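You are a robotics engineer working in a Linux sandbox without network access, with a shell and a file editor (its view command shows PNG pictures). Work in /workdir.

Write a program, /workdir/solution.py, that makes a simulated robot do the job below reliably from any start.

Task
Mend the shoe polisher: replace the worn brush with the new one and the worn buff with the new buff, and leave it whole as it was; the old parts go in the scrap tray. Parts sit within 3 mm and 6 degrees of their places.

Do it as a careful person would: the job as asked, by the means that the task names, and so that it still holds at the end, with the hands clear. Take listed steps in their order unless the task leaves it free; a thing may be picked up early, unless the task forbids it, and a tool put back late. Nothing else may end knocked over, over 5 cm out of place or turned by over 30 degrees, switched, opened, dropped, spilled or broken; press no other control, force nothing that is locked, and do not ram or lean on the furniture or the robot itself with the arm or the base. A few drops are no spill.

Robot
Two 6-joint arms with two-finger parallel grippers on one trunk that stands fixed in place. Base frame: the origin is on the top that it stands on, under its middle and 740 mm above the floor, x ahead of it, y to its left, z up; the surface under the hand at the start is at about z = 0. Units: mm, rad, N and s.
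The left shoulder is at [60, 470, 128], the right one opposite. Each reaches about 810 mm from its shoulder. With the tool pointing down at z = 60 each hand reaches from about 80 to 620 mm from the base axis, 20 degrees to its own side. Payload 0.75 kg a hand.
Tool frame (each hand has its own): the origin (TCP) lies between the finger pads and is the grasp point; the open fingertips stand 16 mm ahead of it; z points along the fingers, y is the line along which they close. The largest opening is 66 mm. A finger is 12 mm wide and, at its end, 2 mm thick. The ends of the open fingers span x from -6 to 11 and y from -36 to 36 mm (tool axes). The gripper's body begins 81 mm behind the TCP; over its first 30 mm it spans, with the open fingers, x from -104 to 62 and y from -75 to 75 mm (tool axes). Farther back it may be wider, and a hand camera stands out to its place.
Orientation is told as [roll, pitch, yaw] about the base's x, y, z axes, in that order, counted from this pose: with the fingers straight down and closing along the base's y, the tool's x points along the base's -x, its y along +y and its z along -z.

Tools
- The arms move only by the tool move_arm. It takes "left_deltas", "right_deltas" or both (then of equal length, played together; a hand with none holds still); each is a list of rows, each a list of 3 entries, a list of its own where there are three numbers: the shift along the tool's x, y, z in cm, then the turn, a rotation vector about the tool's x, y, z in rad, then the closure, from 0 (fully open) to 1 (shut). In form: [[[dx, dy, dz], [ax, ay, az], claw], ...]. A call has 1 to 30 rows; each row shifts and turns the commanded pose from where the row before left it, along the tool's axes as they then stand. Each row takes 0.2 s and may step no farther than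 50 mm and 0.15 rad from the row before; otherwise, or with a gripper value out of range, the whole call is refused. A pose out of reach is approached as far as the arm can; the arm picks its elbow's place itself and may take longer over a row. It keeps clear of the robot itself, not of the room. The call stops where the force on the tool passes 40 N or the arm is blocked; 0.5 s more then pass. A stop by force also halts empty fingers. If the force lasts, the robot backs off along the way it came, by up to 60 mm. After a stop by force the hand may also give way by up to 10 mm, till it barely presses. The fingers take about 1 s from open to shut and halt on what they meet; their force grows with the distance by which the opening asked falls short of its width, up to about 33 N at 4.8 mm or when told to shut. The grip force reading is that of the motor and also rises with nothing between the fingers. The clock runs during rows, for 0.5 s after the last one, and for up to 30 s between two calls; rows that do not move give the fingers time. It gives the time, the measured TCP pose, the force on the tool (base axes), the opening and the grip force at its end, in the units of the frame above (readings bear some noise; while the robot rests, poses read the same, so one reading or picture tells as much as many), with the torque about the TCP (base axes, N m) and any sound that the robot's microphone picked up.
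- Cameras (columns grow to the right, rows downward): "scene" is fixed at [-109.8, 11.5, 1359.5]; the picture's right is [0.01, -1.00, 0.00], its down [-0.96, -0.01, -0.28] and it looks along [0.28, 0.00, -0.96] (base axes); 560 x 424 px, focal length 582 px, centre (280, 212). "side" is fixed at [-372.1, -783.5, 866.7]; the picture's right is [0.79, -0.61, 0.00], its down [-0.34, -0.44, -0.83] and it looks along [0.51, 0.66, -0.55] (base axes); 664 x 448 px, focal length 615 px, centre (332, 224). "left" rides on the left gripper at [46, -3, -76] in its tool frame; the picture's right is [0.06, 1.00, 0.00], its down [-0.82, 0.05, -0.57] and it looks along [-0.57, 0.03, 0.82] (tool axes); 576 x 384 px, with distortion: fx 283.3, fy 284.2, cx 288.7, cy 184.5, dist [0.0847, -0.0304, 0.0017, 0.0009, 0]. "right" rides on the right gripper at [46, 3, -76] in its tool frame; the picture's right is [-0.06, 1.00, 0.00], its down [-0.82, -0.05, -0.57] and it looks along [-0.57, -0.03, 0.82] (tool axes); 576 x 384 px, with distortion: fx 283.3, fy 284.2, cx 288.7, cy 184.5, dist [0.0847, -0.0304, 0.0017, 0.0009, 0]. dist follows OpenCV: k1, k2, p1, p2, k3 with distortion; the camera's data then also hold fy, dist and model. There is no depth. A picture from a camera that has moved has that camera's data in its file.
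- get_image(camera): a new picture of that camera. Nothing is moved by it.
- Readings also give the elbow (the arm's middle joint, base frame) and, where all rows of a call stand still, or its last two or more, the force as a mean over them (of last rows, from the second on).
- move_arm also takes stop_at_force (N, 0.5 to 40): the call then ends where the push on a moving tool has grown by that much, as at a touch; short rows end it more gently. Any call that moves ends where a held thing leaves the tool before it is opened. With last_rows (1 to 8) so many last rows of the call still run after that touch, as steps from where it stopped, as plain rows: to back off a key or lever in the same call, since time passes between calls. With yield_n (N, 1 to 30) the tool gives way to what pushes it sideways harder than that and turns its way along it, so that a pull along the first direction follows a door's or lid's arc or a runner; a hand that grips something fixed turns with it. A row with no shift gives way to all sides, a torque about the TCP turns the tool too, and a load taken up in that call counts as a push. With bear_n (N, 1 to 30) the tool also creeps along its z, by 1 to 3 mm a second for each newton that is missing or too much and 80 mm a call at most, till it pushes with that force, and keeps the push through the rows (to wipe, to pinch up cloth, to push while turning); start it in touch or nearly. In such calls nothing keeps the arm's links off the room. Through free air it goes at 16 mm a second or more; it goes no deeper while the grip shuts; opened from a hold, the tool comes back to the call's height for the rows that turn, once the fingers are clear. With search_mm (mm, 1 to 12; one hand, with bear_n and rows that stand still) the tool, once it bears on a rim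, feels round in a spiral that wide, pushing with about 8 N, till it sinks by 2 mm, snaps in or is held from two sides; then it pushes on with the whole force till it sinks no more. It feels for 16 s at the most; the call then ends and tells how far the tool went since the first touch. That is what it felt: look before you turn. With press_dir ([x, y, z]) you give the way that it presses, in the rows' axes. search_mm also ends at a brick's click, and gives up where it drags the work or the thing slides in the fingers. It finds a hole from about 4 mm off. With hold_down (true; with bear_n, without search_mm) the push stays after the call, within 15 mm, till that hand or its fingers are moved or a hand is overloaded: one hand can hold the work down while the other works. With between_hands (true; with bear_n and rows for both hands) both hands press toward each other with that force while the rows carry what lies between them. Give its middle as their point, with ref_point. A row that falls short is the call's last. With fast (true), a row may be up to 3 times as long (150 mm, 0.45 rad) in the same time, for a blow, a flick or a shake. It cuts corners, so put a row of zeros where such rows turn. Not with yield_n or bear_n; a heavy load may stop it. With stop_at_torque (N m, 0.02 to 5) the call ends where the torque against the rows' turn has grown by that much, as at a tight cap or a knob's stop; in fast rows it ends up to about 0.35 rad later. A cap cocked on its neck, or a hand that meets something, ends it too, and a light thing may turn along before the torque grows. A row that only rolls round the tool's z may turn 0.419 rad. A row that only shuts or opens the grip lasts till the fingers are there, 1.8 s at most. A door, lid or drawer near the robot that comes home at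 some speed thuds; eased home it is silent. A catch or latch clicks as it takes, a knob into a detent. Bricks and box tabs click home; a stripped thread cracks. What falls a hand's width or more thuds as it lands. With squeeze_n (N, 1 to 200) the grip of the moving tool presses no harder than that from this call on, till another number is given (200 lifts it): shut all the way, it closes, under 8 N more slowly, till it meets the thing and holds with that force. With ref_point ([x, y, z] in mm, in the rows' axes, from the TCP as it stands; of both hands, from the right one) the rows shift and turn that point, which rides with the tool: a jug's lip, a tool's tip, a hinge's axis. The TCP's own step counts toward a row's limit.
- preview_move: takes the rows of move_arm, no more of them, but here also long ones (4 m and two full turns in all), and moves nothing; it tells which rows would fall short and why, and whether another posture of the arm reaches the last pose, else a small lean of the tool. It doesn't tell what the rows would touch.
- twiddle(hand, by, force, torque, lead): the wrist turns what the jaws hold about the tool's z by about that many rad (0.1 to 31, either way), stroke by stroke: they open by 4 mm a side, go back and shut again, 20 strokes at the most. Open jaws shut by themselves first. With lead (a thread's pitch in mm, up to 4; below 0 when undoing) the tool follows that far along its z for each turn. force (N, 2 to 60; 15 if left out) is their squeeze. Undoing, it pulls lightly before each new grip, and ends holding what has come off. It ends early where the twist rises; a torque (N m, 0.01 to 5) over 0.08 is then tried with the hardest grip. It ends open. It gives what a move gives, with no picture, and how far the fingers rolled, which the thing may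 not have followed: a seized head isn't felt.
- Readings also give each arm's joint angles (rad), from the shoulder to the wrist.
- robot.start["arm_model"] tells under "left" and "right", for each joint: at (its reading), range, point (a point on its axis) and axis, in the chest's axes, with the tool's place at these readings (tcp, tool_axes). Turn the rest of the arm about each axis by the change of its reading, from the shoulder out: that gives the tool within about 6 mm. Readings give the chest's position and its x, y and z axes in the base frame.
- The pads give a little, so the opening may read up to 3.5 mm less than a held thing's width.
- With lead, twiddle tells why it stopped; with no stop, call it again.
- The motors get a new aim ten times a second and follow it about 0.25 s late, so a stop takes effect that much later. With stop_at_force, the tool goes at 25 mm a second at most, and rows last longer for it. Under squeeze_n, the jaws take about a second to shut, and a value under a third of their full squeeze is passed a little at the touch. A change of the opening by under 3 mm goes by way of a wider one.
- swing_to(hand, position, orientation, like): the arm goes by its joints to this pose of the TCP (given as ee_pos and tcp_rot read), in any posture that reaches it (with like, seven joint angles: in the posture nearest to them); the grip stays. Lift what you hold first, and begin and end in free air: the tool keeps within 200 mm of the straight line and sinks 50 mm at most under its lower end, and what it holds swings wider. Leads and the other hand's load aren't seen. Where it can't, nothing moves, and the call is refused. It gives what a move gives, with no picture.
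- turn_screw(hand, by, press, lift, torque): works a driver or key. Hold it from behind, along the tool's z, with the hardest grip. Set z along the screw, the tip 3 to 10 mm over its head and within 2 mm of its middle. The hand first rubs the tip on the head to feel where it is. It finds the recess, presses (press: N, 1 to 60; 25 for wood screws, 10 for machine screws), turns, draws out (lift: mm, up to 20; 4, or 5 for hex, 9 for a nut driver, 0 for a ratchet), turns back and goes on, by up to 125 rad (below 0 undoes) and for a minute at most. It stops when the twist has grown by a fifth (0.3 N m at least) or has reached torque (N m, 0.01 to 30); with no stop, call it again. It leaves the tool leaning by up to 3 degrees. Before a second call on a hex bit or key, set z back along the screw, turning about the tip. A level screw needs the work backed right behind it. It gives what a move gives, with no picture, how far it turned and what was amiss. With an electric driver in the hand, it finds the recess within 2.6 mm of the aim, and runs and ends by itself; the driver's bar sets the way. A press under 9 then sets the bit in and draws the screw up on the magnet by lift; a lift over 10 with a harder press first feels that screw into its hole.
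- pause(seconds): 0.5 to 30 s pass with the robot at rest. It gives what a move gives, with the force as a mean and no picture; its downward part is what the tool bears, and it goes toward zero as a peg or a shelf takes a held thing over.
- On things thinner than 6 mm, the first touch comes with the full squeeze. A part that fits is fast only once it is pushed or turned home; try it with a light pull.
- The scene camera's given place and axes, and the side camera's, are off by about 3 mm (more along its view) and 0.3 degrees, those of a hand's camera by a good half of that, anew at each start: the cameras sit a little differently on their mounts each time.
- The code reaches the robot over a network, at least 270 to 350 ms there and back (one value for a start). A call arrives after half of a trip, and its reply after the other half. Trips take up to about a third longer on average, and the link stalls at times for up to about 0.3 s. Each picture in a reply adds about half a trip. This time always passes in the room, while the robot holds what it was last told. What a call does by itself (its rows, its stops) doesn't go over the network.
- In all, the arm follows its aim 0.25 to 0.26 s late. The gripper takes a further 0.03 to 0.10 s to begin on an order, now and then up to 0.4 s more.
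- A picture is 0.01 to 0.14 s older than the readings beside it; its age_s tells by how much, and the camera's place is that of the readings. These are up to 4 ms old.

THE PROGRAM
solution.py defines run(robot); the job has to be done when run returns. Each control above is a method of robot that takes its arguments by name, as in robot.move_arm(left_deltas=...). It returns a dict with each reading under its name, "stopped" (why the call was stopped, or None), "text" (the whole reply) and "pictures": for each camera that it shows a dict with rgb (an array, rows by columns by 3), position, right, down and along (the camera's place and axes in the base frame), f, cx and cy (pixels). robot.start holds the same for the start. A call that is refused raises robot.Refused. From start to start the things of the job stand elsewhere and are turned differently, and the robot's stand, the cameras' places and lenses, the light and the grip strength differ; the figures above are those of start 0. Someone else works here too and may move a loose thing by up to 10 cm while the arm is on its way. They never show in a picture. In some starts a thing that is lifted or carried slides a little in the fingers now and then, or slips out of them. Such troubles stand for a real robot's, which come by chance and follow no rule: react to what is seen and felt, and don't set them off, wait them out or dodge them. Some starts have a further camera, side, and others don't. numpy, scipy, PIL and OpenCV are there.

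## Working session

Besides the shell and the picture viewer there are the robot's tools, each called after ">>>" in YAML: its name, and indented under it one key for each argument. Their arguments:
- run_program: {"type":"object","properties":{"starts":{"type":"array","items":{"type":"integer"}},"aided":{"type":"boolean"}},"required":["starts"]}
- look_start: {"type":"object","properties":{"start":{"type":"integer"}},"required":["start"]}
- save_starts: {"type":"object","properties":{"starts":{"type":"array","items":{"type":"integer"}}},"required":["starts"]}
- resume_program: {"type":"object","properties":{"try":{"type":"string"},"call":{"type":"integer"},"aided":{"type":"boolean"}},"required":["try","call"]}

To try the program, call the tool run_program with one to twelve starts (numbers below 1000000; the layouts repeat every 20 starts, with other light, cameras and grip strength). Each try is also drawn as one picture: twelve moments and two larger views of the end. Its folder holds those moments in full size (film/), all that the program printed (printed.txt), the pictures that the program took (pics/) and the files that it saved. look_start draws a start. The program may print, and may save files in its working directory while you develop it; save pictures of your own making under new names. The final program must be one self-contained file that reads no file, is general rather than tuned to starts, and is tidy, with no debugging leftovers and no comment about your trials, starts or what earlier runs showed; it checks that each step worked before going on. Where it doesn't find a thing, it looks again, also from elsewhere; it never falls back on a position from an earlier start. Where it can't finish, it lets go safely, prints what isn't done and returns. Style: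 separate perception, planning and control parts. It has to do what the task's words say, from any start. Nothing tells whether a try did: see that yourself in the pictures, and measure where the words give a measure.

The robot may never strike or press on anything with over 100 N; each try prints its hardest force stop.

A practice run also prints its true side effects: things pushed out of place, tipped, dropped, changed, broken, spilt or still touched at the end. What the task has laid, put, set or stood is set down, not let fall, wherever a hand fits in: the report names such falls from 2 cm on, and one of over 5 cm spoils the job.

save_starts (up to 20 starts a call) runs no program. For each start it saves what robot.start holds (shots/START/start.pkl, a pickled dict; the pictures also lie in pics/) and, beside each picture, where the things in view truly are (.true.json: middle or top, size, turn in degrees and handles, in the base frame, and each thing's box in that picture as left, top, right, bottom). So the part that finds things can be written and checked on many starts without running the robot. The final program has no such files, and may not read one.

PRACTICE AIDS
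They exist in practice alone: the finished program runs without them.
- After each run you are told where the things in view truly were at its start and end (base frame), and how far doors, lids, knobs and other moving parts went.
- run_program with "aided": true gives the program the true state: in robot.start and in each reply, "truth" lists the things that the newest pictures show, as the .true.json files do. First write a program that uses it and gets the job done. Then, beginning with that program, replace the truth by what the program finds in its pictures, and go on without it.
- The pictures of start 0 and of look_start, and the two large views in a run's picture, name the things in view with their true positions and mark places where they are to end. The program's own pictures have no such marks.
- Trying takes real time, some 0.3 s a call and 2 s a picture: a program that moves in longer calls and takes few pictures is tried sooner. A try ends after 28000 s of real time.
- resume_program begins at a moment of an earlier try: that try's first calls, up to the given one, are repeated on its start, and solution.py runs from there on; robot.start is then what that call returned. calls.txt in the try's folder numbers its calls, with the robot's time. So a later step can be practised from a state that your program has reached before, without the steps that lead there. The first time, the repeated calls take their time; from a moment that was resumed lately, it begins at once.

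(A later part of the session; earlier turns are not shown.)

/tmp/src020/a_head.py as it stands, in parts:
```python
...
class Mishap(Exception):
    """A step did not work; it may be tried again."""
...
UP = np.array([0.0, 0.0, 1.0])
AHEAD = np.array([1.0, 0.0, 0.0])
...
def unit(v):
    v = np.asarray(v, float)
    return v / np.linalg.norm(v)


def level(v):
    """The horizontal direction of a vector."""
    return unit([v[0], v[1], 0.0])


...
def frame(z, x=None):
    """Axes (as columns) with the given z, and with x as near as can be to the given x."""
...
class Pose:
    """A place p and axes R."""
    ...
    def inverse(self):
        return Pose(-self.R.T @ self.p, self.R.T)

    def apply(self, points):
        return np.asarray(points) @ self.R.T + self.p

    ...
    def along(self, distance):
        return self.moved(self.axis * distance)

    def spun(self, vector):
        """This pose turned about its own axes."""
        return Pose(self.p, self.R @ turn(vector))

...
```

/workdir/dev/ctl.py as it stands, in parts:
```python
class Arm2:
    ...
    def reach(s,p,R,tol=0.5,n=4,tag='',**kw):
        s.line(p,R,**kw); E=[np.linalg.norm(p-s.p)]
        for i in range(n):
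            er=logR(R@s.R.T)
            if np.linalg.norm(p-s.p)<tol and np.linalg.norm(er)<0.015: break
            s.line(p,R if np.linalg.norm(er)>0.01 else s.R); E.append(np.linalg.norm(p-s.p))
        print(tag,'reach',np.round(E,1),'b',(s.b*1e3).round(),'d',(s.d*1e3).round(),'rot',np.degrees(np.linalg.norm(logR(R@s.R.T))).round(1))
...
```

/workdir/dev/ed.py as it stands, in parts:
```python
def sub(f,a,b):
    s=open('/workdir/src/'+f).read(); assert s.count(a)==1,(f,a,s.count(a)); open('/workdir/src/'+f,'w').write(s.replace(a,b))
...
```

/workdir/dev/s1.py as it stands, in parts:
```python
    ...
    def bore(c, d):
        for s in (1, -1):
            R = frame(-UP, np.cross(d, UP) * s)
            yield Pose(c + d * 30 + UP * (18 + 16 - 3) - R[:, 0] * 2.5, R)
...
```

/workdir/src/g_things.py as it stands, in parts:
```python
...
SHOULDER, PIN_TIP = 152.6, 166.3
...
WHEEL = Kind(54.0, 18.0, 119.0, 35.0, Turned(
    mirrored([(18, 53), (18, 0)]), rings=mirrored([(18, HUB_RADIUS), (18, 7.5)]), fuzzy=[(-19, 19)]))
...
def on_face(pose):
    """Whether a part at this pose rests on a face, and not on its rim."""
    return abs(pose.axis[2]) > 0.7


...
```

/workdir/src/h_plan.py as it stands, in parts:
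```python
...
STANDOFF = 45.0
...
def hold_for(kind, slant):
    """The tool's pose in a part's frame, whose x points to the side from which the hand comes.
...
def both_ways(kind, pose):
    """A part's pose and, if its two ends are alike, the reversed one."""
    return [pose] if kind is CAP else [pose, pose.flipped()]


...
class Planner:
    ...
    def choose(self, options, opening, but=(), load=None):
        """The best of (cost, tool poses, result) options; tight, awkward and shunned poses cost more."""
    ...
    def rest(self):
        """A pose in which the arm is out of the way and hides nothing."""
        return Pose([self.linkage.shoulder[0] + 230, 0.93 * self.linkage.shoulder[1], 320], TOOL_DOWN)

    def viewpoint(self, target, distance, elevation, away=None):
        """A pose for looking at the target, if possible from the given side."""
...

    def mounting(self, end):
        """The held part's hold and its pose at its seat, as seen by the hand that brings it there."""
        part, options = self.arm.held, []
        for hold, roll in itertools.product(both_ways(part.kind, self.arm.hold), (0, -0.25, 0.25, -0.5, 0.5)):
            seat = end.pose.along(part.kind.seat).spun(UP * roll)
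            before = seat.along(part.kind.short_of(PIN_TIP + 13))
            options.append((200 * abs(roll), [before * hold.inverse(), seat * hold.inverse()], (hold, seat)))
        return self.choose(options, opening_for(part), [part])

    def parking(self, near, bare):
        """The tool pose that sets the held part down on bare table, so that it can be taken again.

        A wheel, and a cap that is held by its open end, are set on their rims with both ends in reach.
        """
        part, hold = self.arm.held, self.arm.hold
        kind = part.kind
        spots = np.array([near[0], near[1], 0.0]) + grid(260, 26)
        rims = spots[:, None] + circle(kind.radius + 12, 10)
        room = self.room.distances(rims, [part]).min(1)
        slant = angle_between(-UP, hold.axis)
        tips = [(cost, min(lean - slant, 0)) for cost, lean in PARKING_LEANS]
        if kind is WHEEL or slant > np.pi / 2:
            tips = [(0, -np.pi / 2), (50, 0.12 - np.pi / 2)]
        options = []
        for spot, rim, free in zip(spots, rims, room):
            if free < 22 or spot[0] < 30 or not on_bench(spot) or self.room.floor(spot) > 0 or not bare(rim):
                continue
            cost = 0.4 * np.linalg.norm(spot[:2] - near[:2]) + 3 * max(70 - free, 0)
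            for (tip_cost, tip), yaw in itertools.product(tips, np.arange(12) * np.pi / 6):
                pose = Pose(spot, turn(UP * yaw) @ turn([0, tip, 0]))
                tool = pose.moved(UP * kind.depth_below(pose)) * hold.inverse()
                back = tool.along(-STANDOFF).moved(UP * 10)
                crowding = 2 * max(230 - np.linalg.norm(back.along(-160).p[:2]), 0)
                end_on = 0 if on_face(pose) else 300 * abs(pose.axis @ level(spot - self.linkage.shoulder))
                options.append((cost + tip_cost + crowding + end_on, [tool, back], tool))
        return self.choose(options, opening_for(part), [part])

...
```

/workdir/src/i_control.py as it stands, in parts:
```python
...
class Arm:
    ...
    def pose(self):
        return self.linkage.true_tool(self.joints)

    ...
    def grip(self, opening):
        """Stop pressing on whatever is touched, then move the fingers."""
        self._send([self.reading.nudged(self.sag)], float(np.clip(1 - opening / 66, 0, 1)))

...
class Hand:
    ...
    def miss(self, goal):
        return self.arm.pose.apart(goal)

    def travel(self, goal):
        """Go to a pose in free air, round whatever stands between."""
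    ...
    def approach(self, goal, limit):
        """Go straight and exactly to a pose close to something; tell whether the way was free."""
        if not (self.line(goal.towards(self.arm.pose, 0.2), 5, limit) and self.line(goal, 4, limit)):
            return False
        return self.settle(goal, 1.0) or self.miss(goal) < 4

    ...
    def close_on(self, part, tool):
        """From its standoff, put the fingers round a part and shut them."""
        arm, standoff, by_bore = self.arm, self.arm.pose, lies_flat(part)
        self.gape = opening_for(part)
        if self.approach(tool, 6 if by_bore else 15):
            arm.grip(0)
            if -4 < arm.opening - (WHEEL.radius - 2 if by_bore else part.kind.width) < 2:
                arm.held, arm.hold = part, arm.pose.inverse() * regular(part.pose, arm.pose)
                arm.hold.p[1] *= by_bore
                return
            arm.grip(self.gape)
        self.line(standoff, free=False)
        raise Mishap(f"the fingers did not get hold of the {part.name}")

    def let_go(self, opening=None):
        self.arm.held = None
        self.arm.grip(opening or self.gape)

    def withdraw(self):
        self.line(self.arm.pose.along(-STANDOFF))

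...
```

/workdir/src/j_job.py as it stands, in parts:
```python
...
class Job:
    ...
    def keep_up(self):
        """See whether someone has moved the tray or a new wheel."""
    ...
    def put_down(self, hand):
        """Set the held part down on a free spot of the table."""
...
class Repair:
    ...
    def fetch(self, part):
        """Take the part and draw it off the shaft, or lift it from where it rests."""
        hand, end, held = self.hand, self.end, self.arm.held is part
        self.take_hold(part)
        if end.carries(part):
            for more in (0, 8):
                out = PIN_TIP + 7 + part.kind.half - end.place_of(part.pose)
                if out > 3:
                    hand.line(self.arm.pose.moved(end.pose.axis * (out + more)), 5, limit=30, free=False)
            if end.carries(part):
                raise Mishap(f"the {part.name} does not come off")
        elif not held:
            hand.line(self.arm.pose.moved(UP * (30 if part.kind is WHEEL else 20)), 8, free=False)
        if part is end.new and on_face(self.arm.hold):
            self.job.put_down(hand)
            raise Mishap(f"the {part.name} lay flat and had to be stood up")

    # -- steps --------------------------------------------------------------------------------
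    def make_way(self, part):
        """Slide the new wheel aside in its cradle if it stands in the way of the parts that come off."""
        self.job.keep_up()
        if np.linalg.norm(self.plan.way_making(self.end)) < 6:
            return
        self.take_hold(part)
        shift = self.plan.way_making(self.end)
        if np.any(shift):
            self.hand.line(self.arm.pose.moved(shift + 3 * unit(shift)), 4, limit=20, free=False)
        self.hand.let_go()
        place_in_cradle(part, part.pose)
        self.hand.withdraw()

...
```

>>> run_program:
  starts: [8,9,5,7]
  aided: true

```text
start 8: the program ran to its end; ended at 450 s after 200 calls; force stops 0; side effects: none; picture: runs/026_start8/film.png
truly, at the start (base frame, mm): new brush middle [280.0, 312.0, 63.0], turned 39.0 degrees; shaft spacer middle [235.0, 170.0, 95.0], turned 90.0 degrees; new buff middle [401.0, -284.0, 63.0], turned -27.0 degrees; shaft spacer middle [235.0, -120.0, 95.0], turned -90.0 degrees; end cap middle [235.0, 190.0, 95.0], turned 90.0 degrees; end cap middle [235.0, -140.0, 95.0], turned 90.0 degrees; worn brush middle [235.0, 144.0, 95.0], turned 90.0 degrees; worn buff middle [235.0, -94.0, 95.0], turned -90.0 degrees; scrap tray top [405.0, 25.0, 4.0], turned -90.0 degrees; wheel cradle middle [280.0, 312.0, 13.0], turned -51.0 degrees; scrap tray middle [405.0, 25.0, 15.0], turned -90.0 degrees; leaflet middle [588.0, 30.0, 133.0], turned -91.0 degrees; wheel cradle middle [401.0, -284.0, 13.0], turned -117.0 degrees; shoe nozzle middle [301.0, 535.0, 43.0], turned -90.0 degrees
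truly, at the end (base frame, mm): new brush middle [235.0, 144.0, 95.0], turned 180.0 degrees; shaft spacer middle [235.0, 169.0, 95.0], turned 0.0 degrees; new buff middle [401.0, -284.0, 63.0], turned -27.0 degrees; shaft spacer middle [235.0, -120.0, 95.0], turned -90.0 degrees; end cap middle [235.0, 190.0, 95.0], turned 180.0 degrees; end cap middle [235.0, -140.0, 95.0], turned 90.0 degrees; worn brush middle [404.0, 101.0, 22.0], turned -140.0 degrees; worn buff middle [235.0, -94.0, 95.0], turned -90.0 degrees; scrap tray top [405.0, 25.0, 4.0], turned -90.0 degrees; shoe nozzle middle [301.0, 535.0, 43.0], turned -90.0 degrees; short air tube middle [410.0, 535.0, 45.0], turned -90.0 degrees; shoe nozzle middle [301.0, 615.0, 43.0], turned -90.0 degrees; long air tube middle [410.0, 615.0, 70.0], turned -90.0 degrees; wheel cradle middle [279.0, 313.0, 13.0], turned -51.0 degrees; timer knob middle [195.0, 535.0, 9.0], turned -90.0 degrees; scent cartridge middle [195.0, 615.0, 20.0], turned -90.0 degrees
Trying again: the worn brush slipped out of the fingers.
DONE

start 9: the program ran to its end; ended at 389 s after 192 calls; force stops 0; side effects: none; picture: runs/026_start9/film.png
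truly, at the start (base frame, mm): new brush middle [384.0, 216.0, 63.0], turned -26.0 degrees; shaft spacer middle [285.0, 20.0, 95.0], turned 90.0 degrees; new buff middle [480.0, -425.0, 63.0], turned -22.0 degrees; shaft spacer middle [285.0, -270.0, 95.0], turned -90.0 degrees; end cap middle [285.0, 40.0, 95.0], turned 90.0 degrees; end cap middle [285.0, -290.0, 95.0], turned 90.0 degrees; worn brush middle [285.0, -6.0, 95.0], turned 90.0 degrees; worn buff middle [285.0, -244.0, 95.0], turned -90.0 degrees; scrap tray top [455.0, -125.0, 4.0], turned -90.0 degrees; shoe nozzle middle [351.0, 465.0, 43.0], turned -90.0 degrees; shoe nozzle middle [351.0, 385.0, 43.0], turned -90.0 degrees; long air tube middle [460.0, 465.0, 70.0], turned -90.0 degrees; scent cartridge middle [245.0, 465.0, 20.0], turned -90.0 degrees; timer knob middle [245.0, 385.0, 9.0], turned -90.0 degrees; short air tube middle [460.0, 385.0, 45.0], turned -90.0 degrees; shoe dryer base middle [350.0, 695.0, 38.0], turned -90.0 degrees
truly, at the end (base frame, mm): new brush middle [216.0, 237.0, 18.0], turned 80.0 degrees; shaft spacer middle [73.0, 180.0, 7.0], turned -1.0 degrees; new buff middle [480.0, -425.0, 63.0], turned -22.0 degrees; shaft spacer middle [285.0, -270.0, 95.0], turned -90.0 degrees; end cap middle [152.0, 79.0, 12.0], turned 30.0 degrees; end cap middle [285.0, -290.0, 95.0], turned 90.0 degrees; worn brush middle [457.0, -54.0, 22.0], turned 76.0 degrees; worn buff middle [285.0, -244.0, 95.0], turned -90.0 degrees; scrap tray top [455.0, -125.0, 4.0], turned -90.0 degrees; shoe nozzle middle [351.0, 465.0, 43.0], turned -90.0 degrees; shoe nozzle middle [351.0, 385.0, 43.0], turned -90.0 degrees; scent cartridge middle [245.0, 465.0, 20.0], turned -90.0 degrees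; long air tube middle [460.0, 465.0, 70.0], turned -90.0 degrees; timer knob middle [245.0, 385.0, 9.0], turned -90.0 degrees; short air tube middle [460.0, 385.0, 45.0], turned -90.0 degrees; wheel cradle middle [480.0, -425.0, 13.0], turned -112.0 degrees
Trying again: the new brush slipped out of the fingers.
Trying again: the fingers did not get hold of the new brush.
Trying again: the fingers did not get hold of the new brush.
Trying again: the fingers did not get hold of the new brush.
Trying again: the fingers did not get hold of the new brush.
Trying again: the fingers did not get hold of the new brush.
Trying again: something lies under the new brush.
Trying again: the new brush lay flat and had to be stood up.
Trying again: the fingers did not get hold of the new brush.
FAILED the new brush could not be handled

start 5: the program ran to its end; ended at 370 s after 171 calls; force stops 0; side effects: none; picture: runs/026_start5/film.png
truly, at the start (base frame, mm): new brush middle [279.0, 282.0, 63.0], turned -38.0 degrees; shaft spacer middle [235.0, 170.0, 95.0], turned 90.0 degrees; new buff middle [286.0, -353.0, 63.0], turned -20.0 degrees; shaft spacer middle [235.0, -120.0, 95.0], turned -90.0 degrees; end cap middle [235.0, 190.0, 95.0], turned 90.0 degrees; end cap middle [235.0, -140.0, 95.0], turned 90.0 degrees; worn brush middle [235.0, 144.0, 95.0], turned 90.0 degrees; worn buff middle [235.0, -94.0, 95.0], turned -90.0 degrees; scrap tray top [405.0, 25.0, 4.0], turned -90.0 degrees; wheel cradle middle [279.0, 282.0, 13.0], turned -128.0 degrees; scrap tray middle [405.0, 25.0, 15.0], turned -90.0 degrees; leaflet middle [584.0, 25.0, 133.0], turned -90.0 degrees; wheel cradle middle [286.0, -353.0, 13.0], turned -110.0 degrees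; shoe nozzle middle [301.0, 535.0, 43.0], turned -90.0 degrees; short air tube middle [410.0, 535.0, 45.0], turned -90.0 degrees
truly, at the end (base frame, mm): new brush middle [279.0, 282.0, 63.0], turned -38.0 degrees; shaft spacer middle [235.0, 170.0, 95.0], turned 90.0 degrees; new buff middle [235.0, -94.0, 95.0], turned 0.0 degrees; shaft spacer middle [235.0, -119.0, 95.0], turned 0.0 degrees; end cap middle [235.0, 190.0, 95.0], turned 90.0 degrees; end cap middle [235.0, -140.0, 95.0], turned 0.0 degrees; worn brush middle [235.0, 144.0, 95.0], turned 90.0 degrees; worn buff middle [409.0, -44.0, 22.0], turned 90.0 degrees; scrap tray top [405.0, 25.0, 4.0], turned -90.0 degrees; shoe nozzle middle [301.0, 535.0, 43.0], turned -90.0 degrees; wheel cradle middle [286.0, -353.0, 13.0], turned -110.0 degrees; short air tube middle [410.0, 535.0, 45.0], turned -90.0 degrees; shoe nozzle middle [301.0, 615.0, 43.0], turned -90.0 degrees; long air tube middle [410.0, 615.0, 70.0], turned -90.0 degrees; timer knob middle [195.0, 535.0, 9.0], turned -90.0 degrees; wheel cradle middle [279.0, 282.0, 13.0], turned -128.0 degrees
DONE

start 7: the program ran to its end; ended at 516 s after 232 calls; force stops 0; side effects: none; picture: runs/026_start7/film.png
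truly, at the start (base frame, mm): new brush middle [316.0, 270.0, 63.0], turned -30.0 degrees; shaft spacer middle [285.0, 170.0, 95.0], turned 90.0 degrees; new buff middle [338.0, -319.0, 63.0], turned 21.0 degrees; shaft spacer middle [285.0, -120.0, 95.0], turned -90.0 degrees; end cap middle [285.0, 190.0, 95.0], turned 90.0 degrees; end cap middle [285.0, -140.0, 95.0], turned 90.0 degrees; worn brush middle [285.0, 144.0, 95.0], turned 90.0 degrees; worn buff middle [285.0, -94.0, 95.0], turned -90.0 degrees; scrap tray top [428.0, -59.0, 4.0], turned 83.0 degrees; scrap tray middle [428.0, -59.0, 15.0], turned 83.0 degrees; wheel cradle middle [316.0, 270.0, 13.0], turned -120.0 degrees; wheel cradle middle [338.0, -319.0, 13.0], turned -69.0 degrees; leaflet middle [634.0, 25.0, 133.0], turned -90.0 degrees
truly, at the end (base frame, mm): new brush middle [-25.0, 268.0, 23.0], turned -76.0 degrees; shaft spacer middle [46.0, 248.0, 7.0], turned 174.0 degrees; new buff middle [338.0, -319.0, 63.0], turned 21.0 degrees; shaft spacer middle [285.0, -120.0, 95.0], turned -90.0 degrees; end cap middle [143.0, 152.0, 12.0], turned 121.0 degrees; end cap middle [285.0, -140.0, 95.0], turned 90.0 degrees; worn brush middle [438.0, 6.0, 22.0], turned 85.0 degrees; worn buff middle [285.0, -94.0, 95.0], turned -90.0 degrees; scrap tray top [428.0, -59.0, 4.0], turned 83.0 degrees; shoe nozzle middle [351.0, 535.0, 43.0], turned -90.0 degrees; shoe nozzle middle [351.0, 615.0, 43.0], turned -90.0 degrees; timer knob middle [245.0, 535.0, 9.0], turned -90.0 degrees; wheel cradle middle [338.0, -319.0, 13.0], turned -69.0 degrees; short air tube middle [460.0, 535.0, 45.0], turned -90.0 degrees; wheel cradle middle [314.0, 297.0, 13.0], turned -121.0 degrees; long air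 tube middle [460.0, 615.0, 70.0], turned -90.0 degrees
Trying again: the new brush slipped out of the fingers.
Trying again: the fingers did not get hold of the new brush.
Trying again: something lies under the new brush.
Trying again: something lies under the new brush.
Trying again: the new brush lay flat and had to be stood up.
Trying again: the fingers did not get hold of the new brush.
Trying again: the fingers did not get hold of the new brush.
Trying again: the fingers did not get hold of the new brush.
Trying again: something lies under the new brush.
FAILED the new brush could not be handled
The left hand is not yet clear: the new brush slipped out of the fingers.
```

```bash
cd /workdir; grep "INJECT" -A50 runs/026_start9/trace.txt | cut -c1-170 | grep -v "strays\|figure"; echo; grep "INJECT" -A110 runs/026_start7/trace.txt | cut -c1-170| grep -v "strays\|figure"; cat dev/moves.py; cat dev/fits.py
```

```text
INJECTED P[383.3 215.8  89.3] a[47. 88.  0.] w 0.0
   truth new brush [291.0, 195.0, 32.0] yaw 95.0 tilt 163
!! #110 Trying again: the new brush slipped out of the fingers.
#110 mount new brush
#112 seek new brush
    confirm True P[294.5 192.5  31.4] a[-28. -13.  95.]
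    rest #120 fit 0.69 L358 P[294.5 193.   31.5] a[-26. -12.  96.] d[-0.1  0.5  0.5] 0.4deg
      #122 l lim 6 F [-0.2, -0.8, 2.3] w 61.0 
      #123 l lim 6 F [-0.3, 2.1, -1.3] w 61.0 ['stopped in row 3 (left hand): FORCE']
!! #124 Trying again: the fingers did not get hold of the new brush.
#124 mount new brush
    rest #128 fit 0.72 L359 P[294.6 193.3  31.7] a[-26. -12.  96.] d[0.1 0.3 0.1] 0.3deg
      #130 l lim 6 F [0.8, -0.2, 2.7] w 61.0 
      #131 l lim 6 F [-0.1, -0.8, 1.4] w 61.0 ['stopped in row 3 (left hand): FORCE']
!! #132 Trying again: the fingers did not get hold of the new brush.
#132 mount new brush
    rest #136 fit 0.71 L364 P[295.6 192.7  31.5] a[-26. -12.  96.] d[ 0.9 -0.6 -0.3] 0.1deg
      #139 l lim 6 F [0.4, -0.4, 2.7] w 61.0 
      #140 l lim 6 F [-0.5, 0.0, 3.4] w 60.7 ['stopped in row 3 (left hand): FORCE']
!! #141 Trying again: the fingers did not get hold of the new brush.
#141 mount new brush
    rest #145 fit 0.71 L376 P[294.7 193.4  31.9] a[-26. -12.  96.] d[-0.8  0.7  0.5] 0.2deg
      #148 l lim 6 F [-0.1, -0.9, 2.6] w 61.0 
      #149 l lim 6 F [0.4, -0.4, 3.1] w 61.0 ['stopped in row 3 (left hand): FORCE']
!! #150 Trying again: the fingers did not get hold of the new brush.
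#150 mount new brush
    rest #154 fit 0.71 L379 P[295.9 192.9  31.7] a[-26. -12.  96.] d[ 1.1 -0.5 -0.5] 0.3deg
      #157 l lim 6 F [-0.7, -1.0, 1.5] w 61.0 
      #158 l lim 6 F [-1.1, 2.3, -0.9] w 61.0 ['stopped in row 3 (left hand): FORCE']
!! #159 Trying again: the fingers did not get hold of the new brush.
#159 mount new brush
    rest #163 fit 0.74 L363 P[294.7 193.   31.9] a[-26. -12.  96.] d[-1.   0.1  0.5] 0.1deg
      #165 l lim 6 F [-0.2, -0.5, 1.9] w 61.0 
      #166 l lim 6 F [0.1, -1.5, 2.1] w 61.0 
    closed #168 new brush w 51.4 miss [0.5 0.5 0.1] q [ 1.1  0.2  1.9 -0.4  1.   0.9]
      #171 l lim 8 F [-2.1, 3.1, 3.1] w 51.1 
      #172 l lim 8 F [0.5, 0.7, 1.7] w 51.1 ['stopped in row 5 (left hand): FORCE']
!! #173 Trying again: something lies under the new brush.
#173 mount new brush
      #176 l lim 8 F [-1.8, 0.2, 1.7] w 51.1 
      #177 l lim 8 F [1.4, 0.1, 0.9] w 51.1 
    set_down P[201.9 256.7  55. ] a[50. 86. 12.] gap -0.8 q [ 0.1  0.3  2.5  1.1  1.6 -1.3]
!! #179 Trying again: the new brush lay flat and had to be stood up.
#179 mount new brush
      #186 l lim 15 F [1.1, -0.7, 1.2] w 55.0 

INJECTED P[310.8 287.   91.3] a[53. 85.  0.] w 0.0
   truth new brush [183.0, 220.0, 18.0] yaw -102.0 tilt 180
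!! #123 Trying again: the new brush slipped out of the fingers.
#123 mount new brush
#125 seek new brush
    confirm True P[204.  239.8  62.5] a[82. 58.  0.]
    rest #131 fit 0.75 L380 P[178.9 216.5  18.4] a[  0.  -0. 100.] d[ 0.4 -0.1  0.4] 0.4deg
      #133 l lim 6 F [-0.8, -1.4, 2.1] w 60.5 
      #134 l lim 6 F [0.7, -0.2, 1.6] w 60.5 ['stopped in row 3 (left hand): FORCE']
!! #135 Trying again: the fingers did not get hold of the new brush.
#135 mount new brush
    rest #139 fit 0.74 L381 P[178.9 216.8  18.6] a[  0.  -0. 100.] d[0.  0.3 0.3] 0.0deg
      #142 l lim 6 F [0.4, 0.0, 1.8] w 60.5 
      #143 l lim 6 F [1.5, -0.2, 1.9] w 60.5 
    closed #144 new brush w 51.8 miss [0.3 0.7 0.6] q [ 1.2 -0.1  2.4 -0.   0.9 -1.1]
      #147 l lim 8 F [-1.9, -0.7, 5.9] w 51.6 
      #148 l lim 8 F [1.3, -0.5, 0.3] w 51.6 ['stopped in row 5 (left hand): FORCE']
!! #149 Trying again: something lies under the new brush.
#149 mount new brush
      #152 l lim 8 F [-0.1, -2.2, 0.4] w 51.6 ['stopped in row 4 (left hand): FORCE']
      #153 l lim 8 F [-0.8, -0.7, 0.6] w 51.6 ['stopped in row 3 (left hand): FORCE']
!! #154 Trying again: something lies under the new brush.
#154 mount new brush
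      #159 l lim 8 F [-2.8, 0.3, 0.6] w 51.6 
      #160 l lim 8 F [0.4, 0.4, 1.5] w 51.6 
    set_down P[431.7 197.5  53.7] a[-1. 99. 12.] gap -2.1 q [ 0.1  0.5  2.   1.6  1.4 -1.1]
!! #162 Trying again: the new brush lay flat and had to be stood up.
#162 mount new brush
#166 seek new brush
    confirm True P[382.8 205.6  30.3] a[ 21. -13.  97.]
    rest #172 fit 0.74 L377 P[382.9 206.2  30.7] a[ 22. -13.  97.] d[ 0.4 -0.4 -0.6] 0.4deg
      #174 l lim 6 F [0.3, -0.2, 2.8] w 61.0 
      #175 l lim 6 F [4.5, -4.4, 4.1] w 60.8 
!! #181 Trying again: the fingers did not get hold of the new brush.
#181 mount new brush
    rest #186 fit 0.73 L368 P[387.  209.3  30.6] a[ 21. -13.  97.] d[4.1 3.1 0.4] 0.2deg
      #189 l lim 6 F [1.3, -0.8, 2.0] w 60.5 
      #190 l lim 6 F [1.2, -1.2, 1.8] w 60.5 
!! #194 Trying again: the fingers did not get hold of the new brush.
#194 mount new brush
    rest #198 fit 0.73 L369 P[393.5 228.3  30.6] a[ 22. -13.  97.] d[ 6.8 18.9 -1.1] 0.3deg
    rest #200 fit 0.71 L369 P[393.8 228.2  30.7] a[ 22. -13.  97.] d[ 0.3 -0.   0.2] 0.0deg
      #202 l lim 6 F [-0.2, -0.2, 2.2] w 61.0 
      #203 l lim 6 F [0.4, -0.5, 1.7] w 61.0 
!! #208 Trying again: the fingers did not get hold of the new brush.
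#208 mount new brush
    rest #212 fit 0.72 L344 P[391.5 222.8  30.5] a[ 21. -13.  97.] d[-2.3 -5.4  0. ] 0.3deg
      #215 l lim 6 F [0.6, 0.2, 1.7] w 60.5 
      #216 l lim 6 F [2.3, -1.3, 3.6] w 60.5 
    closed #218 new brush w 51.6 miss [ 0.2 -0.2  0.7] q [ 0.7  0.4  1.6  0.   1.4 -1.3]
      #222 l lim 8 F [0.9, -1.5, -1.7] w 51.6 ['stopped in row 4 (left hand): FORCE']
      #223 l lim 8 F [0.2, 0.3, -1.1] w 51.6 ['stopped in row 3 (left hand): FORCE']
!! #224 Trying again: something lies under the new brush.
!! #224 FAILED the new brush could not be handled
!! #227 The left hand is not yet clear: the new brush slipped out of the fingers.
real 627
# moves.py RUN a b : commanded against achieved (readings)
exec(open('/workdir/dev/vt.py').read())
L=pickle.load(open(f'/workdir/runs/{sys.argv[1]}/log.pkl','rb')); a,b=map(int,sys.argv[2:4]); last=L[0][2]
K={n:Linkage(last,n) for n in('left','right')}
for i,(n,kw,r) in enumerate(L):
    if n=='move_arm':
        s='left' if 'left_deltas' in kw else 'right'
        if a<=i<=b:
            p0=tool_reading(last,s); p=p0
            for d,w,c in kw[s+'_deltas']: p=Pose(p.p+p.R@np.array(d)*10,p.R@turn(w))
            p1=tool_reading(r,s); q0,q1=(K[s].solve(t,np.array(x[s+'_joint angles'])[K[s].moving]) for t,x in((p0,last),(p1,r))); qc=K[s].solve(p,q1)
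            print(i,s[0],len(kw[s+'_deltas']),'cmd',(p.p-p0.p).round(1),'got',(p1.p-p0.p).round(1),'dq cmd',((qc-q0)*1e3).round().astype(int),'got',((q1-q0)*1e3).round().astype(int),'F',r[s+'_contact_force'],'w',r[s+'_grip_width'],'STOP' if r['stopped'] else '')
        last=r
# fits.py RUN call call ... [-s size] : zoomed overlays of the traced fits
import sys,pickle,numpy as np
from PIL import Image,ImageDraw
a=sys.argv[1:]; size=170; cols=4; sc=2.4
if '-s' in a: i=a.index('-s'); size=int(a[i+1]); sc=410/size; del a[i:i+2]
run=a[0]; L=pickle.load(open(f'/workdir/runs/{run}/log.pkl','rb')); F=pickle.load(open(f'/workdir/runs/{run}/fits.pkl','rb')); ims=[]
for c in map(int,a[1:]):
    n,kw,r=L[c]; rgb=r['pictures'][kw['camera']]['rgb']; fs=[f for f in F if f[1]==c]
    u,v=(fs[-1][4] if fs else (288,192)); x0,y0=int(u-size/2),int(v-size/2)
    im=Image.fromarray((255*(rgb/255)**0.7).astype('uint8')).crop((x0,y0,x0+size,y0+size)).resize((int(size*sc),)*2,Image.BICUBIC); d=ImageDraw.Draw(im)
    for k,f in enumerate(fs[-3:]):
        for p in f[3]: d.point(((p[0]+.5-x0)*sc,(p[1]+.5-y0)*sc),fill=[(0,255,255),(255,0,255),(255,255,0)][k])
    d.text((2,2),'#%d '%c+' '.join('%s %.2f'%(f[0],f[2]) for f in fs[-3:]),fill=(255,255,255)); ims.append(im)
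W=ims[0].width; m=Image.new('RGB',(W*min(cols,len(ims)),W*((len(ims)+cols-1)//cols)))
for k,i in enumerate(ims): m.paste(i,((k%cols)*W,(k//cols)*W))
m.save('/workdir/v/a.png')
```

```bash
cd /workdir; grep -l "slipped" runs/01[4-9]*/trace.txt runs/020*/trace.txt | while read f; do grep -q INJECT $f && continue; echo "== $f"; grep -B5 "slipped" $f | cut -c1-200; done; grep -l "slipped" runs/0*/printed.txt | tr '\n' ' '
```

```text
== runs/014_start1/trace.txt
#302 mount buff spacer
    rest #305 fit 0.88 L407 P[ 277.7 -231.2    8. ] a[  0.  -1. 100.] d[-0.4 -0.3  0.3] 0.0deg
      #310 r lim 15 F [1.4, 0.2, 1.6] w 61.6 
    closed #313 buff spacer w 41.6 miss [ 0.1  0.3 -0.2] q [0.5 0.2 2.1 0.6 1.  0.9]
      #315 r lim None F [-3.4, -1.9, -0.8] w 0.0 ['stopped in row 12 (right hand): the held thing left the tool; the commanded pose is now the measured one']
!! #315 Trying again: the buff spacer slipped out of the fingers.
== runs/016_start6/trace.txt
    figure yellow #223 fit 0.85 L6168 P[ 424.5 -351.2   62.5] a[-54.  84.   0.] [1.4 0.9 0. ]
      #226 r lim 15 F [0.4, 0.0, 1.8] w 54.5 
      #227 r lim 15 F [0.7, -0.2, 0.8] w 54.5 
    closed #228 new buff w 33.5 miss [-1.2  0.7  0.3] q [ 0.3  0.2  1.8  0.   1.2 -0.3]
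      #230 r lim None F [-0.6, -0.1, 0.1] w 0.0 ['stopped in row 1 (right hand): the held thing left the tool']
!! #230 Trying again: the new buff slipped out of the fingers.
== runs/016_start7/trace.txt
    rest #138 fit 0.86 L458 P[ 54.9 133.8   7.5] a[ -0.   0. 100.] d[ 0.3 -0.4  0.2] 0.5deg
      #140 l lim 15 F [-0.9, 3.6, 1.2] w 61.6 
      #141 l lim 15 F [1.4, -0.1, 1.3] w 61.6 
    closed #142 brush spacer w 41.6 miss [0.2 0.8 0.6] q [1.3 0.1 2.4 0.9 0.6 1.4]
      #144 l lim None F [1.0, -0.4, 0.8] w 0.0 ['stopped in row 8 (left hand): the held thing left the tool']
!! #144 Trying again: the brush spacer slipped out of the fingers.
== runs/017_start36/trace.txt
    rest #130 fit 0.88 L442 P[ 46.5 174.5   7. ] a[  1.   0. 100.] d[-0.  -0.6  0.3] 0.6deg
      #133 l lim 15 F [-0.1, -1.1, 1.8] w 61.7 
      #134 l lim 15 F [-1.1, -0.5, 2.1] w 61.7 
    closed #136 brush spacer w 41.1 miss [0.6 0.2 0.5] q [ 1.9  0.2  2.2 -0.6  1.  -0.9]
      #138 l lim None F [1.0, 0.7, -0.5] w 0.0 ['stopped in row 9 (left hand): the held thing left the tool']
!! #138 Trying again: the brush spacer slipped out of the fingers.
== runs/017_start38/trace.txt
      #197 r lim 15 F [0.5, -0.3, 1.6] w 62.0 
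      #198 r lim 15 F [0.9, -0.7, 2.5] w 62.0 
    closed #199 buff spacer w 41.0 miss [-0.1  0.3  0.5] q [ 0.7 -0.3  2.4  0.6  0.8 -1.2]
      #200 r lim 30 F [2.9, 3.8, 0.3] w 41.0 
      #202 r lim None F [-1.0, 1.1, 1.3] w 0.0 ['heard: thud', 'stopped in row 11 (right hand): the held thing left the tool']
!! #202 Trying again: the buff spacer slipped out of the fingers.
runs/014_start1/printed.txt runs/016_start6/printed.txt runs/016_start7/printed.txt runs/017_start36/printed.txt runs/017_start38/printed.txt runs/021_start0/printed.txt runs/021_start2/printed.txt runs/023_start0/printed.txt runs/023_start2/printed.txt runs/023_start3/printed.txt runs/023_start4/printed.txt runs/023_start5/printed.txt runs/023_start6/printed.txt runs/023_start7/printed.txt runs/023_start8/printed.txt runs/024_start0/printed.txt runs/024_start12/printed.txt runs/024_start2/printed.txt runs/024_start3/printed.txt runs/024_start4/printed.txt runs/024_start6/printed.txt runs/024_start8/printed.txt runs/024_start9/printed.txt runs/025_start0/printed.txt runs/025_start14/printed.txt runs/025_start6/printed.txt runs/025_start8/printed.txt runs/025_start9/printed.txt runs/026_start7/printed.txt runs/026_start8/printed.txt runs/026_start9/printed.txt 
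```

```bash
cd /workdir; python3 dev/moves.py 026_start9 121 123; python3 dev/moves.py 026_start9 170 186;  python3 dev/moves.py 026_start7 146 162; sed -n '/^#179 mount/,$p' runs/026_start9/trace.txt | cut -c1-150 | head -20
```

```text
121 l 2 cmd [0.  2.9 0.7] got [ 0.5 -0.5  0. ] dq cmd [-6 -9  8  3 -2  4] got [ 1  1  0 -5 -2  0] F [2.5, -1.9, -0.2] w 61.0 
122 l 8 cmd [  9.5   7.8 -39. ] got [  9.    3.3 -33.4] dq cmd [ -36   63   61  -19 -113   21] got [ -30   54   52  -16 -111   15] F [-0.2, -0.8, 2.3] w 61.0 
123 l 3 cmd [ 1.5  1.3 -8.9] got [ 0.2  3.7 -6.3] dq cmd [ -9  16  11   2 -26   5] got [-8 11  7  3 -3  7] F [-0.3, 2.1, -1.3] w 61.0 STOP
170 l 26 cmd [-184.4   38.3   11.6] got [-183.1   34.    20.5] dq cmd [ -242   313   148  1243   743 -2007] got [ -234   284   130  1244   749 -2001] F [0.3, -1.4, 0.9] w 51.1 
171 l 3 cmd [-0.4 -8.3 -9.3] got [ -0.1  -4.2 -10.4] dq cmd [ 17  39 -30   7 -12 -19] got [  8  40 -16   3 -11 -21] F [-2.1, 3.1, 3.1] w 51.1 
172 l 6 cmd [  0.5   5.5 -12.1] got [ 1.   0.5 -0.6] dq cmd [-12  29  17 -13 -19 -24] got [-6 11  1  6  9 -7] F [0.5, 0.7, 1.7] w 51.1 STOP
173 l 1 cmd [ 0.8  7.7 14.9] got [-0.3  7.  11. ] dq cmd [-17 -58  28  -6  17  31] got [-10 -52  26 -12   5  36] F [1.7, -3.2, -3.5] w 51.1 
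175 l 18 cmd [106.4  91.6   1.5] got [107.3  90.9   7.9] dq cmd [-818 -239  458  171 -222 -122] got [-816 -254  454  177 -204 -110] F [0.6, -1.8, 0.9] w 51.1 
176 l 4 cmd [  3.1  -3.3 -16.7] got [  2.   -0.4 -17.5] dq cmd [ 19  65 -19  -3 -38 -72] got [  4  68  -8  -6 -37 -71] F [-1.8, 0.2, 1.7] w 51.1 
177 l 6 cmd [ -5.8  -0.6 -10.2] got [ -3.5  -1.  -10. ] dq cmd [  3  43  19   6 -20 -39] got [  7  35   9   2 -25 -40] F [1.4, 0.1, 0.9] w 51.1 
178 l 2 cmd [1.7 0.7 2. ] got [ 0.1 -0.1  0.8] dq cmd [ -4 -16  -2  -3  -2   5] got [-1 -1  1  2  3  1] F [1.8, 0.3, -0.4] w 61.0 
179 l 3 cmd [26.7 39.  17. ] got [22.6 36.6 16.1] dq cmd [-155  -30  -89 -132  107   64] got [-145  -29  -77 -128  102   53] F [-0.7, -0.2, -3.5] w 61.2 
181 l 2 cmd [-3.4 -1.7 -1.2] got [0.3 0.5 0.1] dq cmd [ 7  6 10  4 -2 -7] got [-1 -1 -2 -3  1  2] F [0.1, 1.1, -1.0] w 66.0 
182 l 26 cmd [-18.1 -62.   38.4] got [-17.7 -61.   40.3] dq cmd [1080 -558 -233 -979 -432 1775] got [1078 -567 -233 -982 -431 1775] F [1.1, 1.3, 1.9] w 66.0 
184 l 2 cmd [ 1.7 -0.9  4.4] got [ 0.   0.4 -1. ] dq cmd [-6 -8 -8  2  2 -5] got [-2  1  2  1 -2 -2] F [0.0, -1.1, -0.7] w 55.0 
185 l 4 cmd [-4.4 -6.8  7. ] got [-2.8 -4.1  4.2] dq cmd [ 22 -12 -13   9   1 265] got [ 16  -8  -8   3   1 258] F [0.1, 0.2, -2.2] w 55.0 
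186 l 8 cmd [ -4.1   4.4 -45.3] got [ -1.9  -1.  -36.9] dq cmd [   2   64  105    2 -137    4] got [   4   51   86    4 -132   11] F [1.1, -0.7, 1.2] w 55.0 
146 l 28 cmd [-144.2   13.9   27.4] got [-141.9    9.2   33.2] dq cmd [1225  600 -146 -762  851 -935] got [1212  590 -150 -785  863 -934] F [0.1, 0.3, -0.4] w 51.8 
147 l 3 cmd [ -0.4   1.4 -13.9] got [ -0.8   0.8 -12.3] dq cmd [  2  34   2  17 -35  28] got [  2  32   0  14 -29  33] F [-1.9, -0.7, 5.9] w 51.6 
148 l 7 cmd [ -0.2  -1.5 -12. ] got [ 0.1 -1.1 -1. ] dq cmd [ -6  34  -8   8 -27  20] got [ 2 11  1 -9  2  7] F [1.3, -0.5, 0.3] w 51.6 STOP
149 l 1 cmd [ 1.3 -1.7 18.5] got [ 2.  -0.5 14.5] dq cmd [ -6 -55  -1 -20  37 -46] got [-10 -50   0  -6  25 -53] F [-0.7, -0.4, -3.6] w 51.8 
151 l 10 cmd [106.2 -73.2  -1.7] got [104.  -74.7   4.4] dq cmd [-395   -2   10 -348 -185 -132] got [-391  -23    2 -344 -182 -147] F [-0.8, -0.1, 1.0] w 51.6 
152 l 4 cmd [ -5.9  -6.7 -17.1] got [-0.5 -2.1 -9.7] dq cmd [ 13  62 -18  -4 -20  63] got [ 0 42 -6 -6 -2 37] F [-0.1, -2.2, 0.4] w 51.6 STOP
153 l 11 cmd [  0.9   1.4 -26. ] got [ 0.3  0.3 -0.3] dq cmd [  0  82   4   4 -28  77] got [ 0  9  1 -5  9  8] F [-0.8, -0.7, 0.6] w 51.6 STOP
154 l 1 cmd [2.  3.2 9.5] got [0.2 1.4 6.5] dq cmd [ -4 -39  10   4   5 -31] got [  0 -35   6   6  -7 -29] F [-2.9, -3.0, -3.2] w 51.6 
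156 l 30 cmd [ 22.1 164.9  41.3] got [ 22.4 164.9  44. ] dq cmd [-817 -709   56 1023  -21  426] got [-820 -714   50 1024  -13  411] F [0.9, -3.4, -1.1] w 51.6 
157 l 30 cmd [ 142.9 -142.9   97.4] got [ 141.2 -136.6   92. ] dq cmd [-808  266 -290 1210 -195 1063] got [-822  263 -272 1200 -184 1060] F [-4.0, 1.8, -1.9] w 51.6 
158 l 18 cmd [ 141.9   32.3 -143.7] got [ 145.2   31.4 -136.9] dq cmd [-250  552   66  488  -91 -251] got [-249  543   63  507  -89 -241] F [1.0, 0.6, 1.6] w 51.6 
159 l 4 cmd [  9.1  -3.3 -10.6] got [  7.5  -2.8 -13.5] dq cmd [  7  41 -35   5 -14 -38] got [  6  46 -30   4 -13 -35] F [-2.8, 0.3, 0.6] w 51.6 
160 l 6 cmd [ -4.9   2.2 -14.3] got [ -2.3   0.3 -12.6] dq cmd [ -4  27  21   6   1 -31] got [  1  25  13   9  -6 -34] F [0.4, 0.4, 1.5] w 51.6 
161 l 2 cmd [2.1 0.1 3.8] got [ 0.2  0.  -0.1] dq cmd [-1 -9 -4  1 -5  3] got [ 0  1 -1  0  0  0] F [-2.3, -0.5, -0.2] w 60.8 
162 l 3 cmd [-1.6 47.2 16.5] got [ 0.4 45.4 12. ] dq cmd [-126  -55   22 -105   74   36] got [-121  -41   18  -96   66   24] F [4.1, -1.0, -3.1] w 61.0 
#179 mount new brush
    figure brown #183 fit 0.45 L6348 P[197.7 255.   54. ] a[28. 96.  0.] [-4.2 -1.7  0. ]
      #186 l lim 15 F [1.1, -0.7, 1.2] w 55.0 
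      #187 l lim 15 F [-0.3, -1.1, 1.7] w 55.0 
!! #190 Trying again: the fingers did not get hold of the new brush.
!! #190 FAILED the new brush could not be handled
real 472
```

View /workdir/runs/026_start9/film.png

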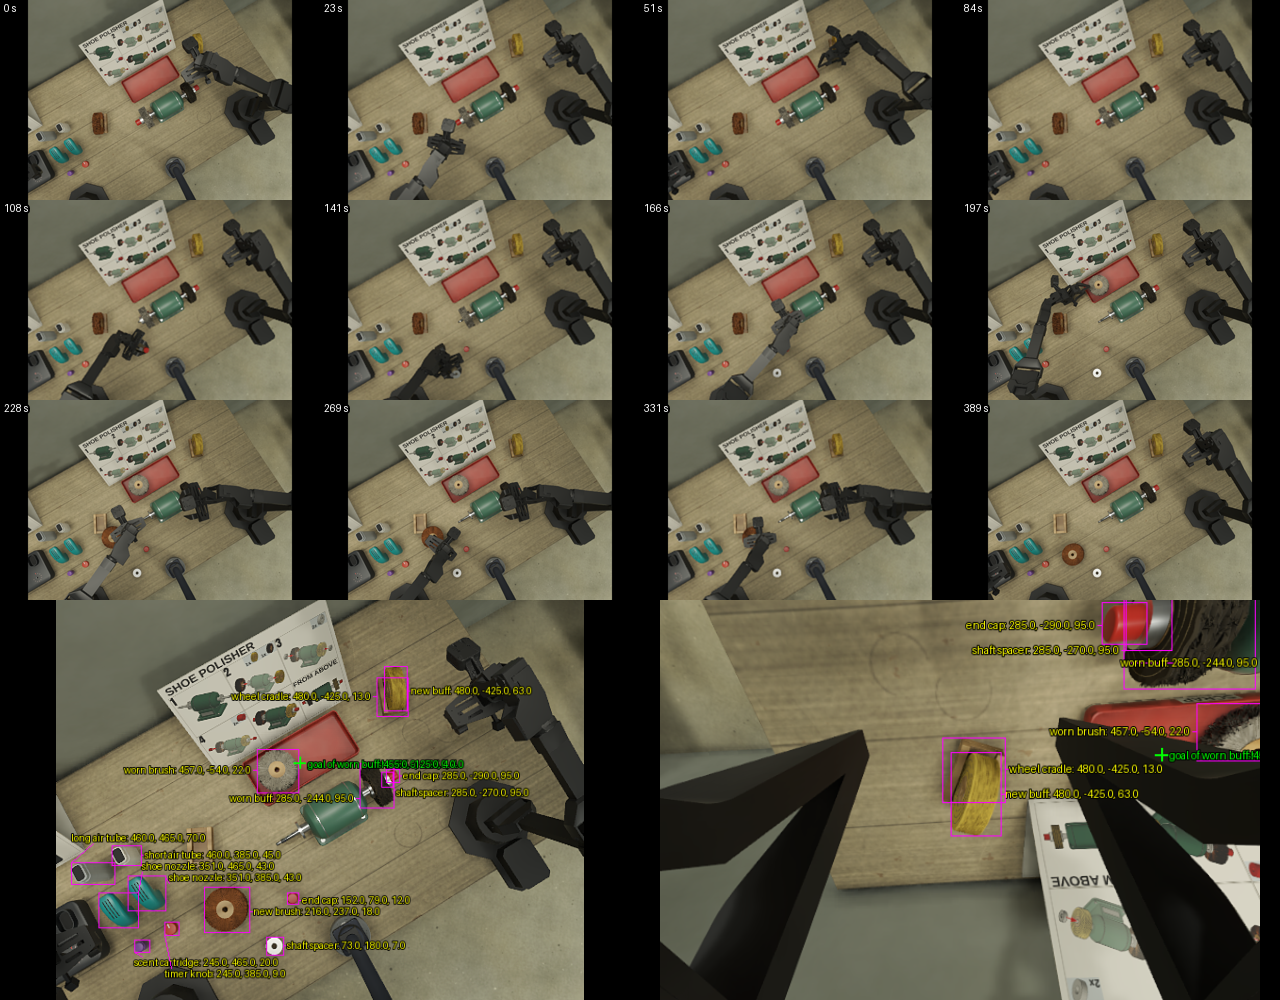

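```bash
cd /workdir; cp -r src /tmp/src026; cat > /tmp/e.py <<'E'
exec(open('/workdir/dev/ed.py').read())
sub('h_plan.py','''    def mounting(self, end):''','''    def offering(self):
        """The tool pose that holds a wheel out high in the middle, with its rim toward the other hand."""
        hold, side = self.arm.hold, level(self.linkage.shoulder - self.other.linkage.shoulder)
        mine, theirs = unit(UP + 1.3 * side), unit(1.3 * UP - side)
        axes = frame(mine, -theirs) if on_face(hold) else frame(AHEAD, mine)
        tools = [way * hold.inverse() for x in (240, 300, 360) for way in both_ways(WHEEL, Pose([x, 0, 240], axes))]
        return self.choose([(0, [tool], tool) for tool in tools], 66, [self.arm.held], hold.apply(WHEEL.skin))

    def takeover(self, part):
        """The tool pose for taking a wheel from the other hand."""
        tools = [way.spun(UP * roll) * hold_for(WHEEL, 0)
                 for way in both_ways(WHEEL, part.pose) for roll in np.arange(24) * np.pi / 12]
        return self.choose([(0, [tool, tool.along(-STANDOFF)], tool) for tool in tools], 66, [part])

    def mounting(self, end):''')
sub('h_plan.py','''        A wheel, and a cap that is held by its open end, are set on their rims with both ends in reach.''',
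'''        A wheel held by its faces and a cap held by its open end are set on their rims, both ends in reach.''')
sub('h_plan.py','if kind is WHEEL or slant > np.pi / 2:','if slant > np.pi / 2 or (kind is WHEEL and not on_face(hold)):')
sub('h_plan.py','(50, 0.12 - np.pi / 2)','(100, 0.12 - np.pi / 2)')
sub('i_control.py','if self.approach(tool, 6 if by_bore else 15):','if self.approach(tool, 6 if by_bore else 15) or (by_bore and self.miss(tool) < 6):')
sub('i_control.py','''    def let_go(self, opening=None):''','''    def take_from(self, other):
        """Take a wheel out of the other hand, by its faces."""
        part = other.arm.held
        self.travel(self.plan.rest())
        self.arm.grip(66)
        other.travel(other.plan.offering())
        tool = self.plan.takeover(part)
        self.travel(tool and tool.along(-STANDOFF))
        self.close_on(part, tool)
        other.let_go()
        other.withdraw()

    def let_go(self, opening=None):''')
sub('j_job.py','''        if part is end.new and on_face(self.arm.hold):
            self.job.put_down(hand)
            raise Mishap(f"the {part.name} lay flat and had to be stood up")
''','''
    def fetch_by_faces(self, wheel):
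        """Fetch a wheel; one that lay flat is passed to the other hand and back, to free its bore."""
        if self.helper.arm.held is not wheel:
            self.fetch(wheel)
            if on_face(self.arm.hold):
                self.helper.take_from(self.hand)
        if self.helper.arm.held is wheel:
            self.hand.take_from(self.helper)
''')
sub('j_job.py','''            self.job.keep_up()
            watch = end.pose.along(PIN_TIP + 14).p
            self.helper.travel(self.helper.plan.viewpoint(watch, 375, 0.61, -end.pose.axis - 0.25 * AHEAD))
        self.fetch(part)
''','''            self.job.keep_up()
            self.fetch_by_faces(part)
            watch = end.pose.along(PIN_TIP + 14).p
            self.helper.travel(self.helper.plan.viewpoint(watch, 375, 0.61, -end.pose.axis - 0.25 * AHEAD))
        else:
            self.fetch(part)
''')
E
python3 /tmp/e.py; cat dev/mock.py
```

```text
# kinematic mock: planning on all layouts with perfect perception
exec(open('/workdir/dev/sh.py').read())
class Mock:
    Refused=type('Refused',(Exception,),{})
    def __init__(s,st):
        s.start=st; s.k={n:Linkage(st,n) for n in('left','right')}; s.q={n:s.k[n].zero.copy() for n in s.k}; s.w={n:66. for n in s.k}
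        s.cmd={n:s.k[n].unfold(s.q[n])[0] for n in s.k}; s.job=None; s.rows=0; s.calls=0; s.path=[]
    def move_arm(s,left_deltas=None,right_deltas=None,**kw):
        n='left' if left_deltas else 'right'; s.calls+=1
        for d,a,c in left_deltas or right_deltas:
            p=s.cmd[n]; s.cmd[n]=Pose(p.p+p.R@np.array(d)*10,p.R@turn(a)); s.q[n]=s.k[n].solve(s.cmd[n],s.q[n]); s.rows+=1
            s.path.append((n,s.q[n].copy()))
        w=66*(1-c)
        if c==1:
            part=min(s.job.room.parts,key=lambda t:np.linalg.norm(t.pose.p-s.cmd[n].p)-(0 if t is not s.job.hands[n=='right'].arm.held else 999)-(43 if t.kind is WHEEL else 0)+(99 if t.kind is WHEEL and abs(t.pose.local(s.cmd[n].p)[2])>10 else 0)); w=part.kind.width-1
        s.w[n]=w; r={'stopped':None,'heard':'snap','left_contact_force':[0,0,0],'right_contact_force':[0,0,0]}
        for m in s.k:
            t=s.k[m].unfold(s.q[m])[0]; q=np.zeros(7); q[s.k[m].moving]=s.q[m]
            r.update({m+'_ee_pos':t.p,m+'_tcp_rot':Rotation.from_matrix(t.R@TOOL_DOWN).as_euler('xyz'),m+'_joint angles':q,m+'_grip_width':s.w[m]})
        return r
Arm.look=lambda s:None
Job.keep_up=lambda s:None
Job.look_from=lambda s,n:s.overview
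Repair.sight=lambda s,part,view:part.pose
Job.check_hold=lambda s,*a:True
Repair.watch_hold=lambda s:True
PLAY=PLAY*0
def setup(i,edit=None):
    st,T,V=shot(i); r=Mock(st); job=Job(r); r.job=job; room=job.room

    job.overview=V['scene']
    room.polisher=Pose(T['c'],frame([0,1,0]))
    tr=T.get('scrap tray',{'centre':T['c']*[1,1,0]+[170,0,15],'yaw':-90}); room.tray=Pose(tr['centre'],frame(heading(np.radians(tr['yaw']))))
    new={n:Part('new '+n,WHEEL,None,WHEEL_FIGURES[c]) for n,c in(('brush','brown'),('buff','yellow'))}
    for p in new.values(): place_in_cradle(p,Pose(T[p.name]['centre'],frame(heading(np.radians(T[p.name]['yaw']+90)))))
    if edit: edit(room,new)
    job.set_up_ends(['brush','buff'],new)
    c=T['c']; room.note_clutter(np.array([[c[0]+253+0.54*z,c[1]+y,z] for z in range(20,266,20) for y in range(-190,191,20)]))
    for h in job.hands: job.rest(h)
    job.is_bare=lambda pts: bool(np.all(pts[:,1]<c[1]+470) and np.all(pts[:,0]<c[0]+240))
    return job,r
notes=[]
_sd=Hand.set_down
def sd(s,tool,floor):
    e=s.arm.pose.p-tool.p
    notes.append(("SLANT " if np.hypot(*e[:2])>20 else "")+"%s@%d,%d a%s q%s"%(s.arm.held.name.split()[-1][:3],tool.p[0],tool.p[1],(tool.axis[:2]*10).round().astype(int),s.arm.joints[3:].round(1))); return _sd(s,tool,floor)
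Hand.set_down=sd
if __name__=='__main__':
  for i in (map(int,sys.argv[1:]) if sys.argv[1:] else range(20)):
    t=time.time(); job,r=setup(i); notes.clear(); print('layout',i,job.room.polisher.p[:2],[e.new.pose.p[:2].round() for e in job.ends],'survey',[len(h.plan.survey_poses(e.pose)) for h,e in zip(job.hands,job.ends)])
    try:
        for e in job.ends: Repair(job,e).do()
    except (Failure,Mishap) as e: print('  FAILED',e)
    print('  ',r.calls,'calls',r.rows,'rows %.0fs'%(time.time()-t),' | '.join(notes),flush=True)
```

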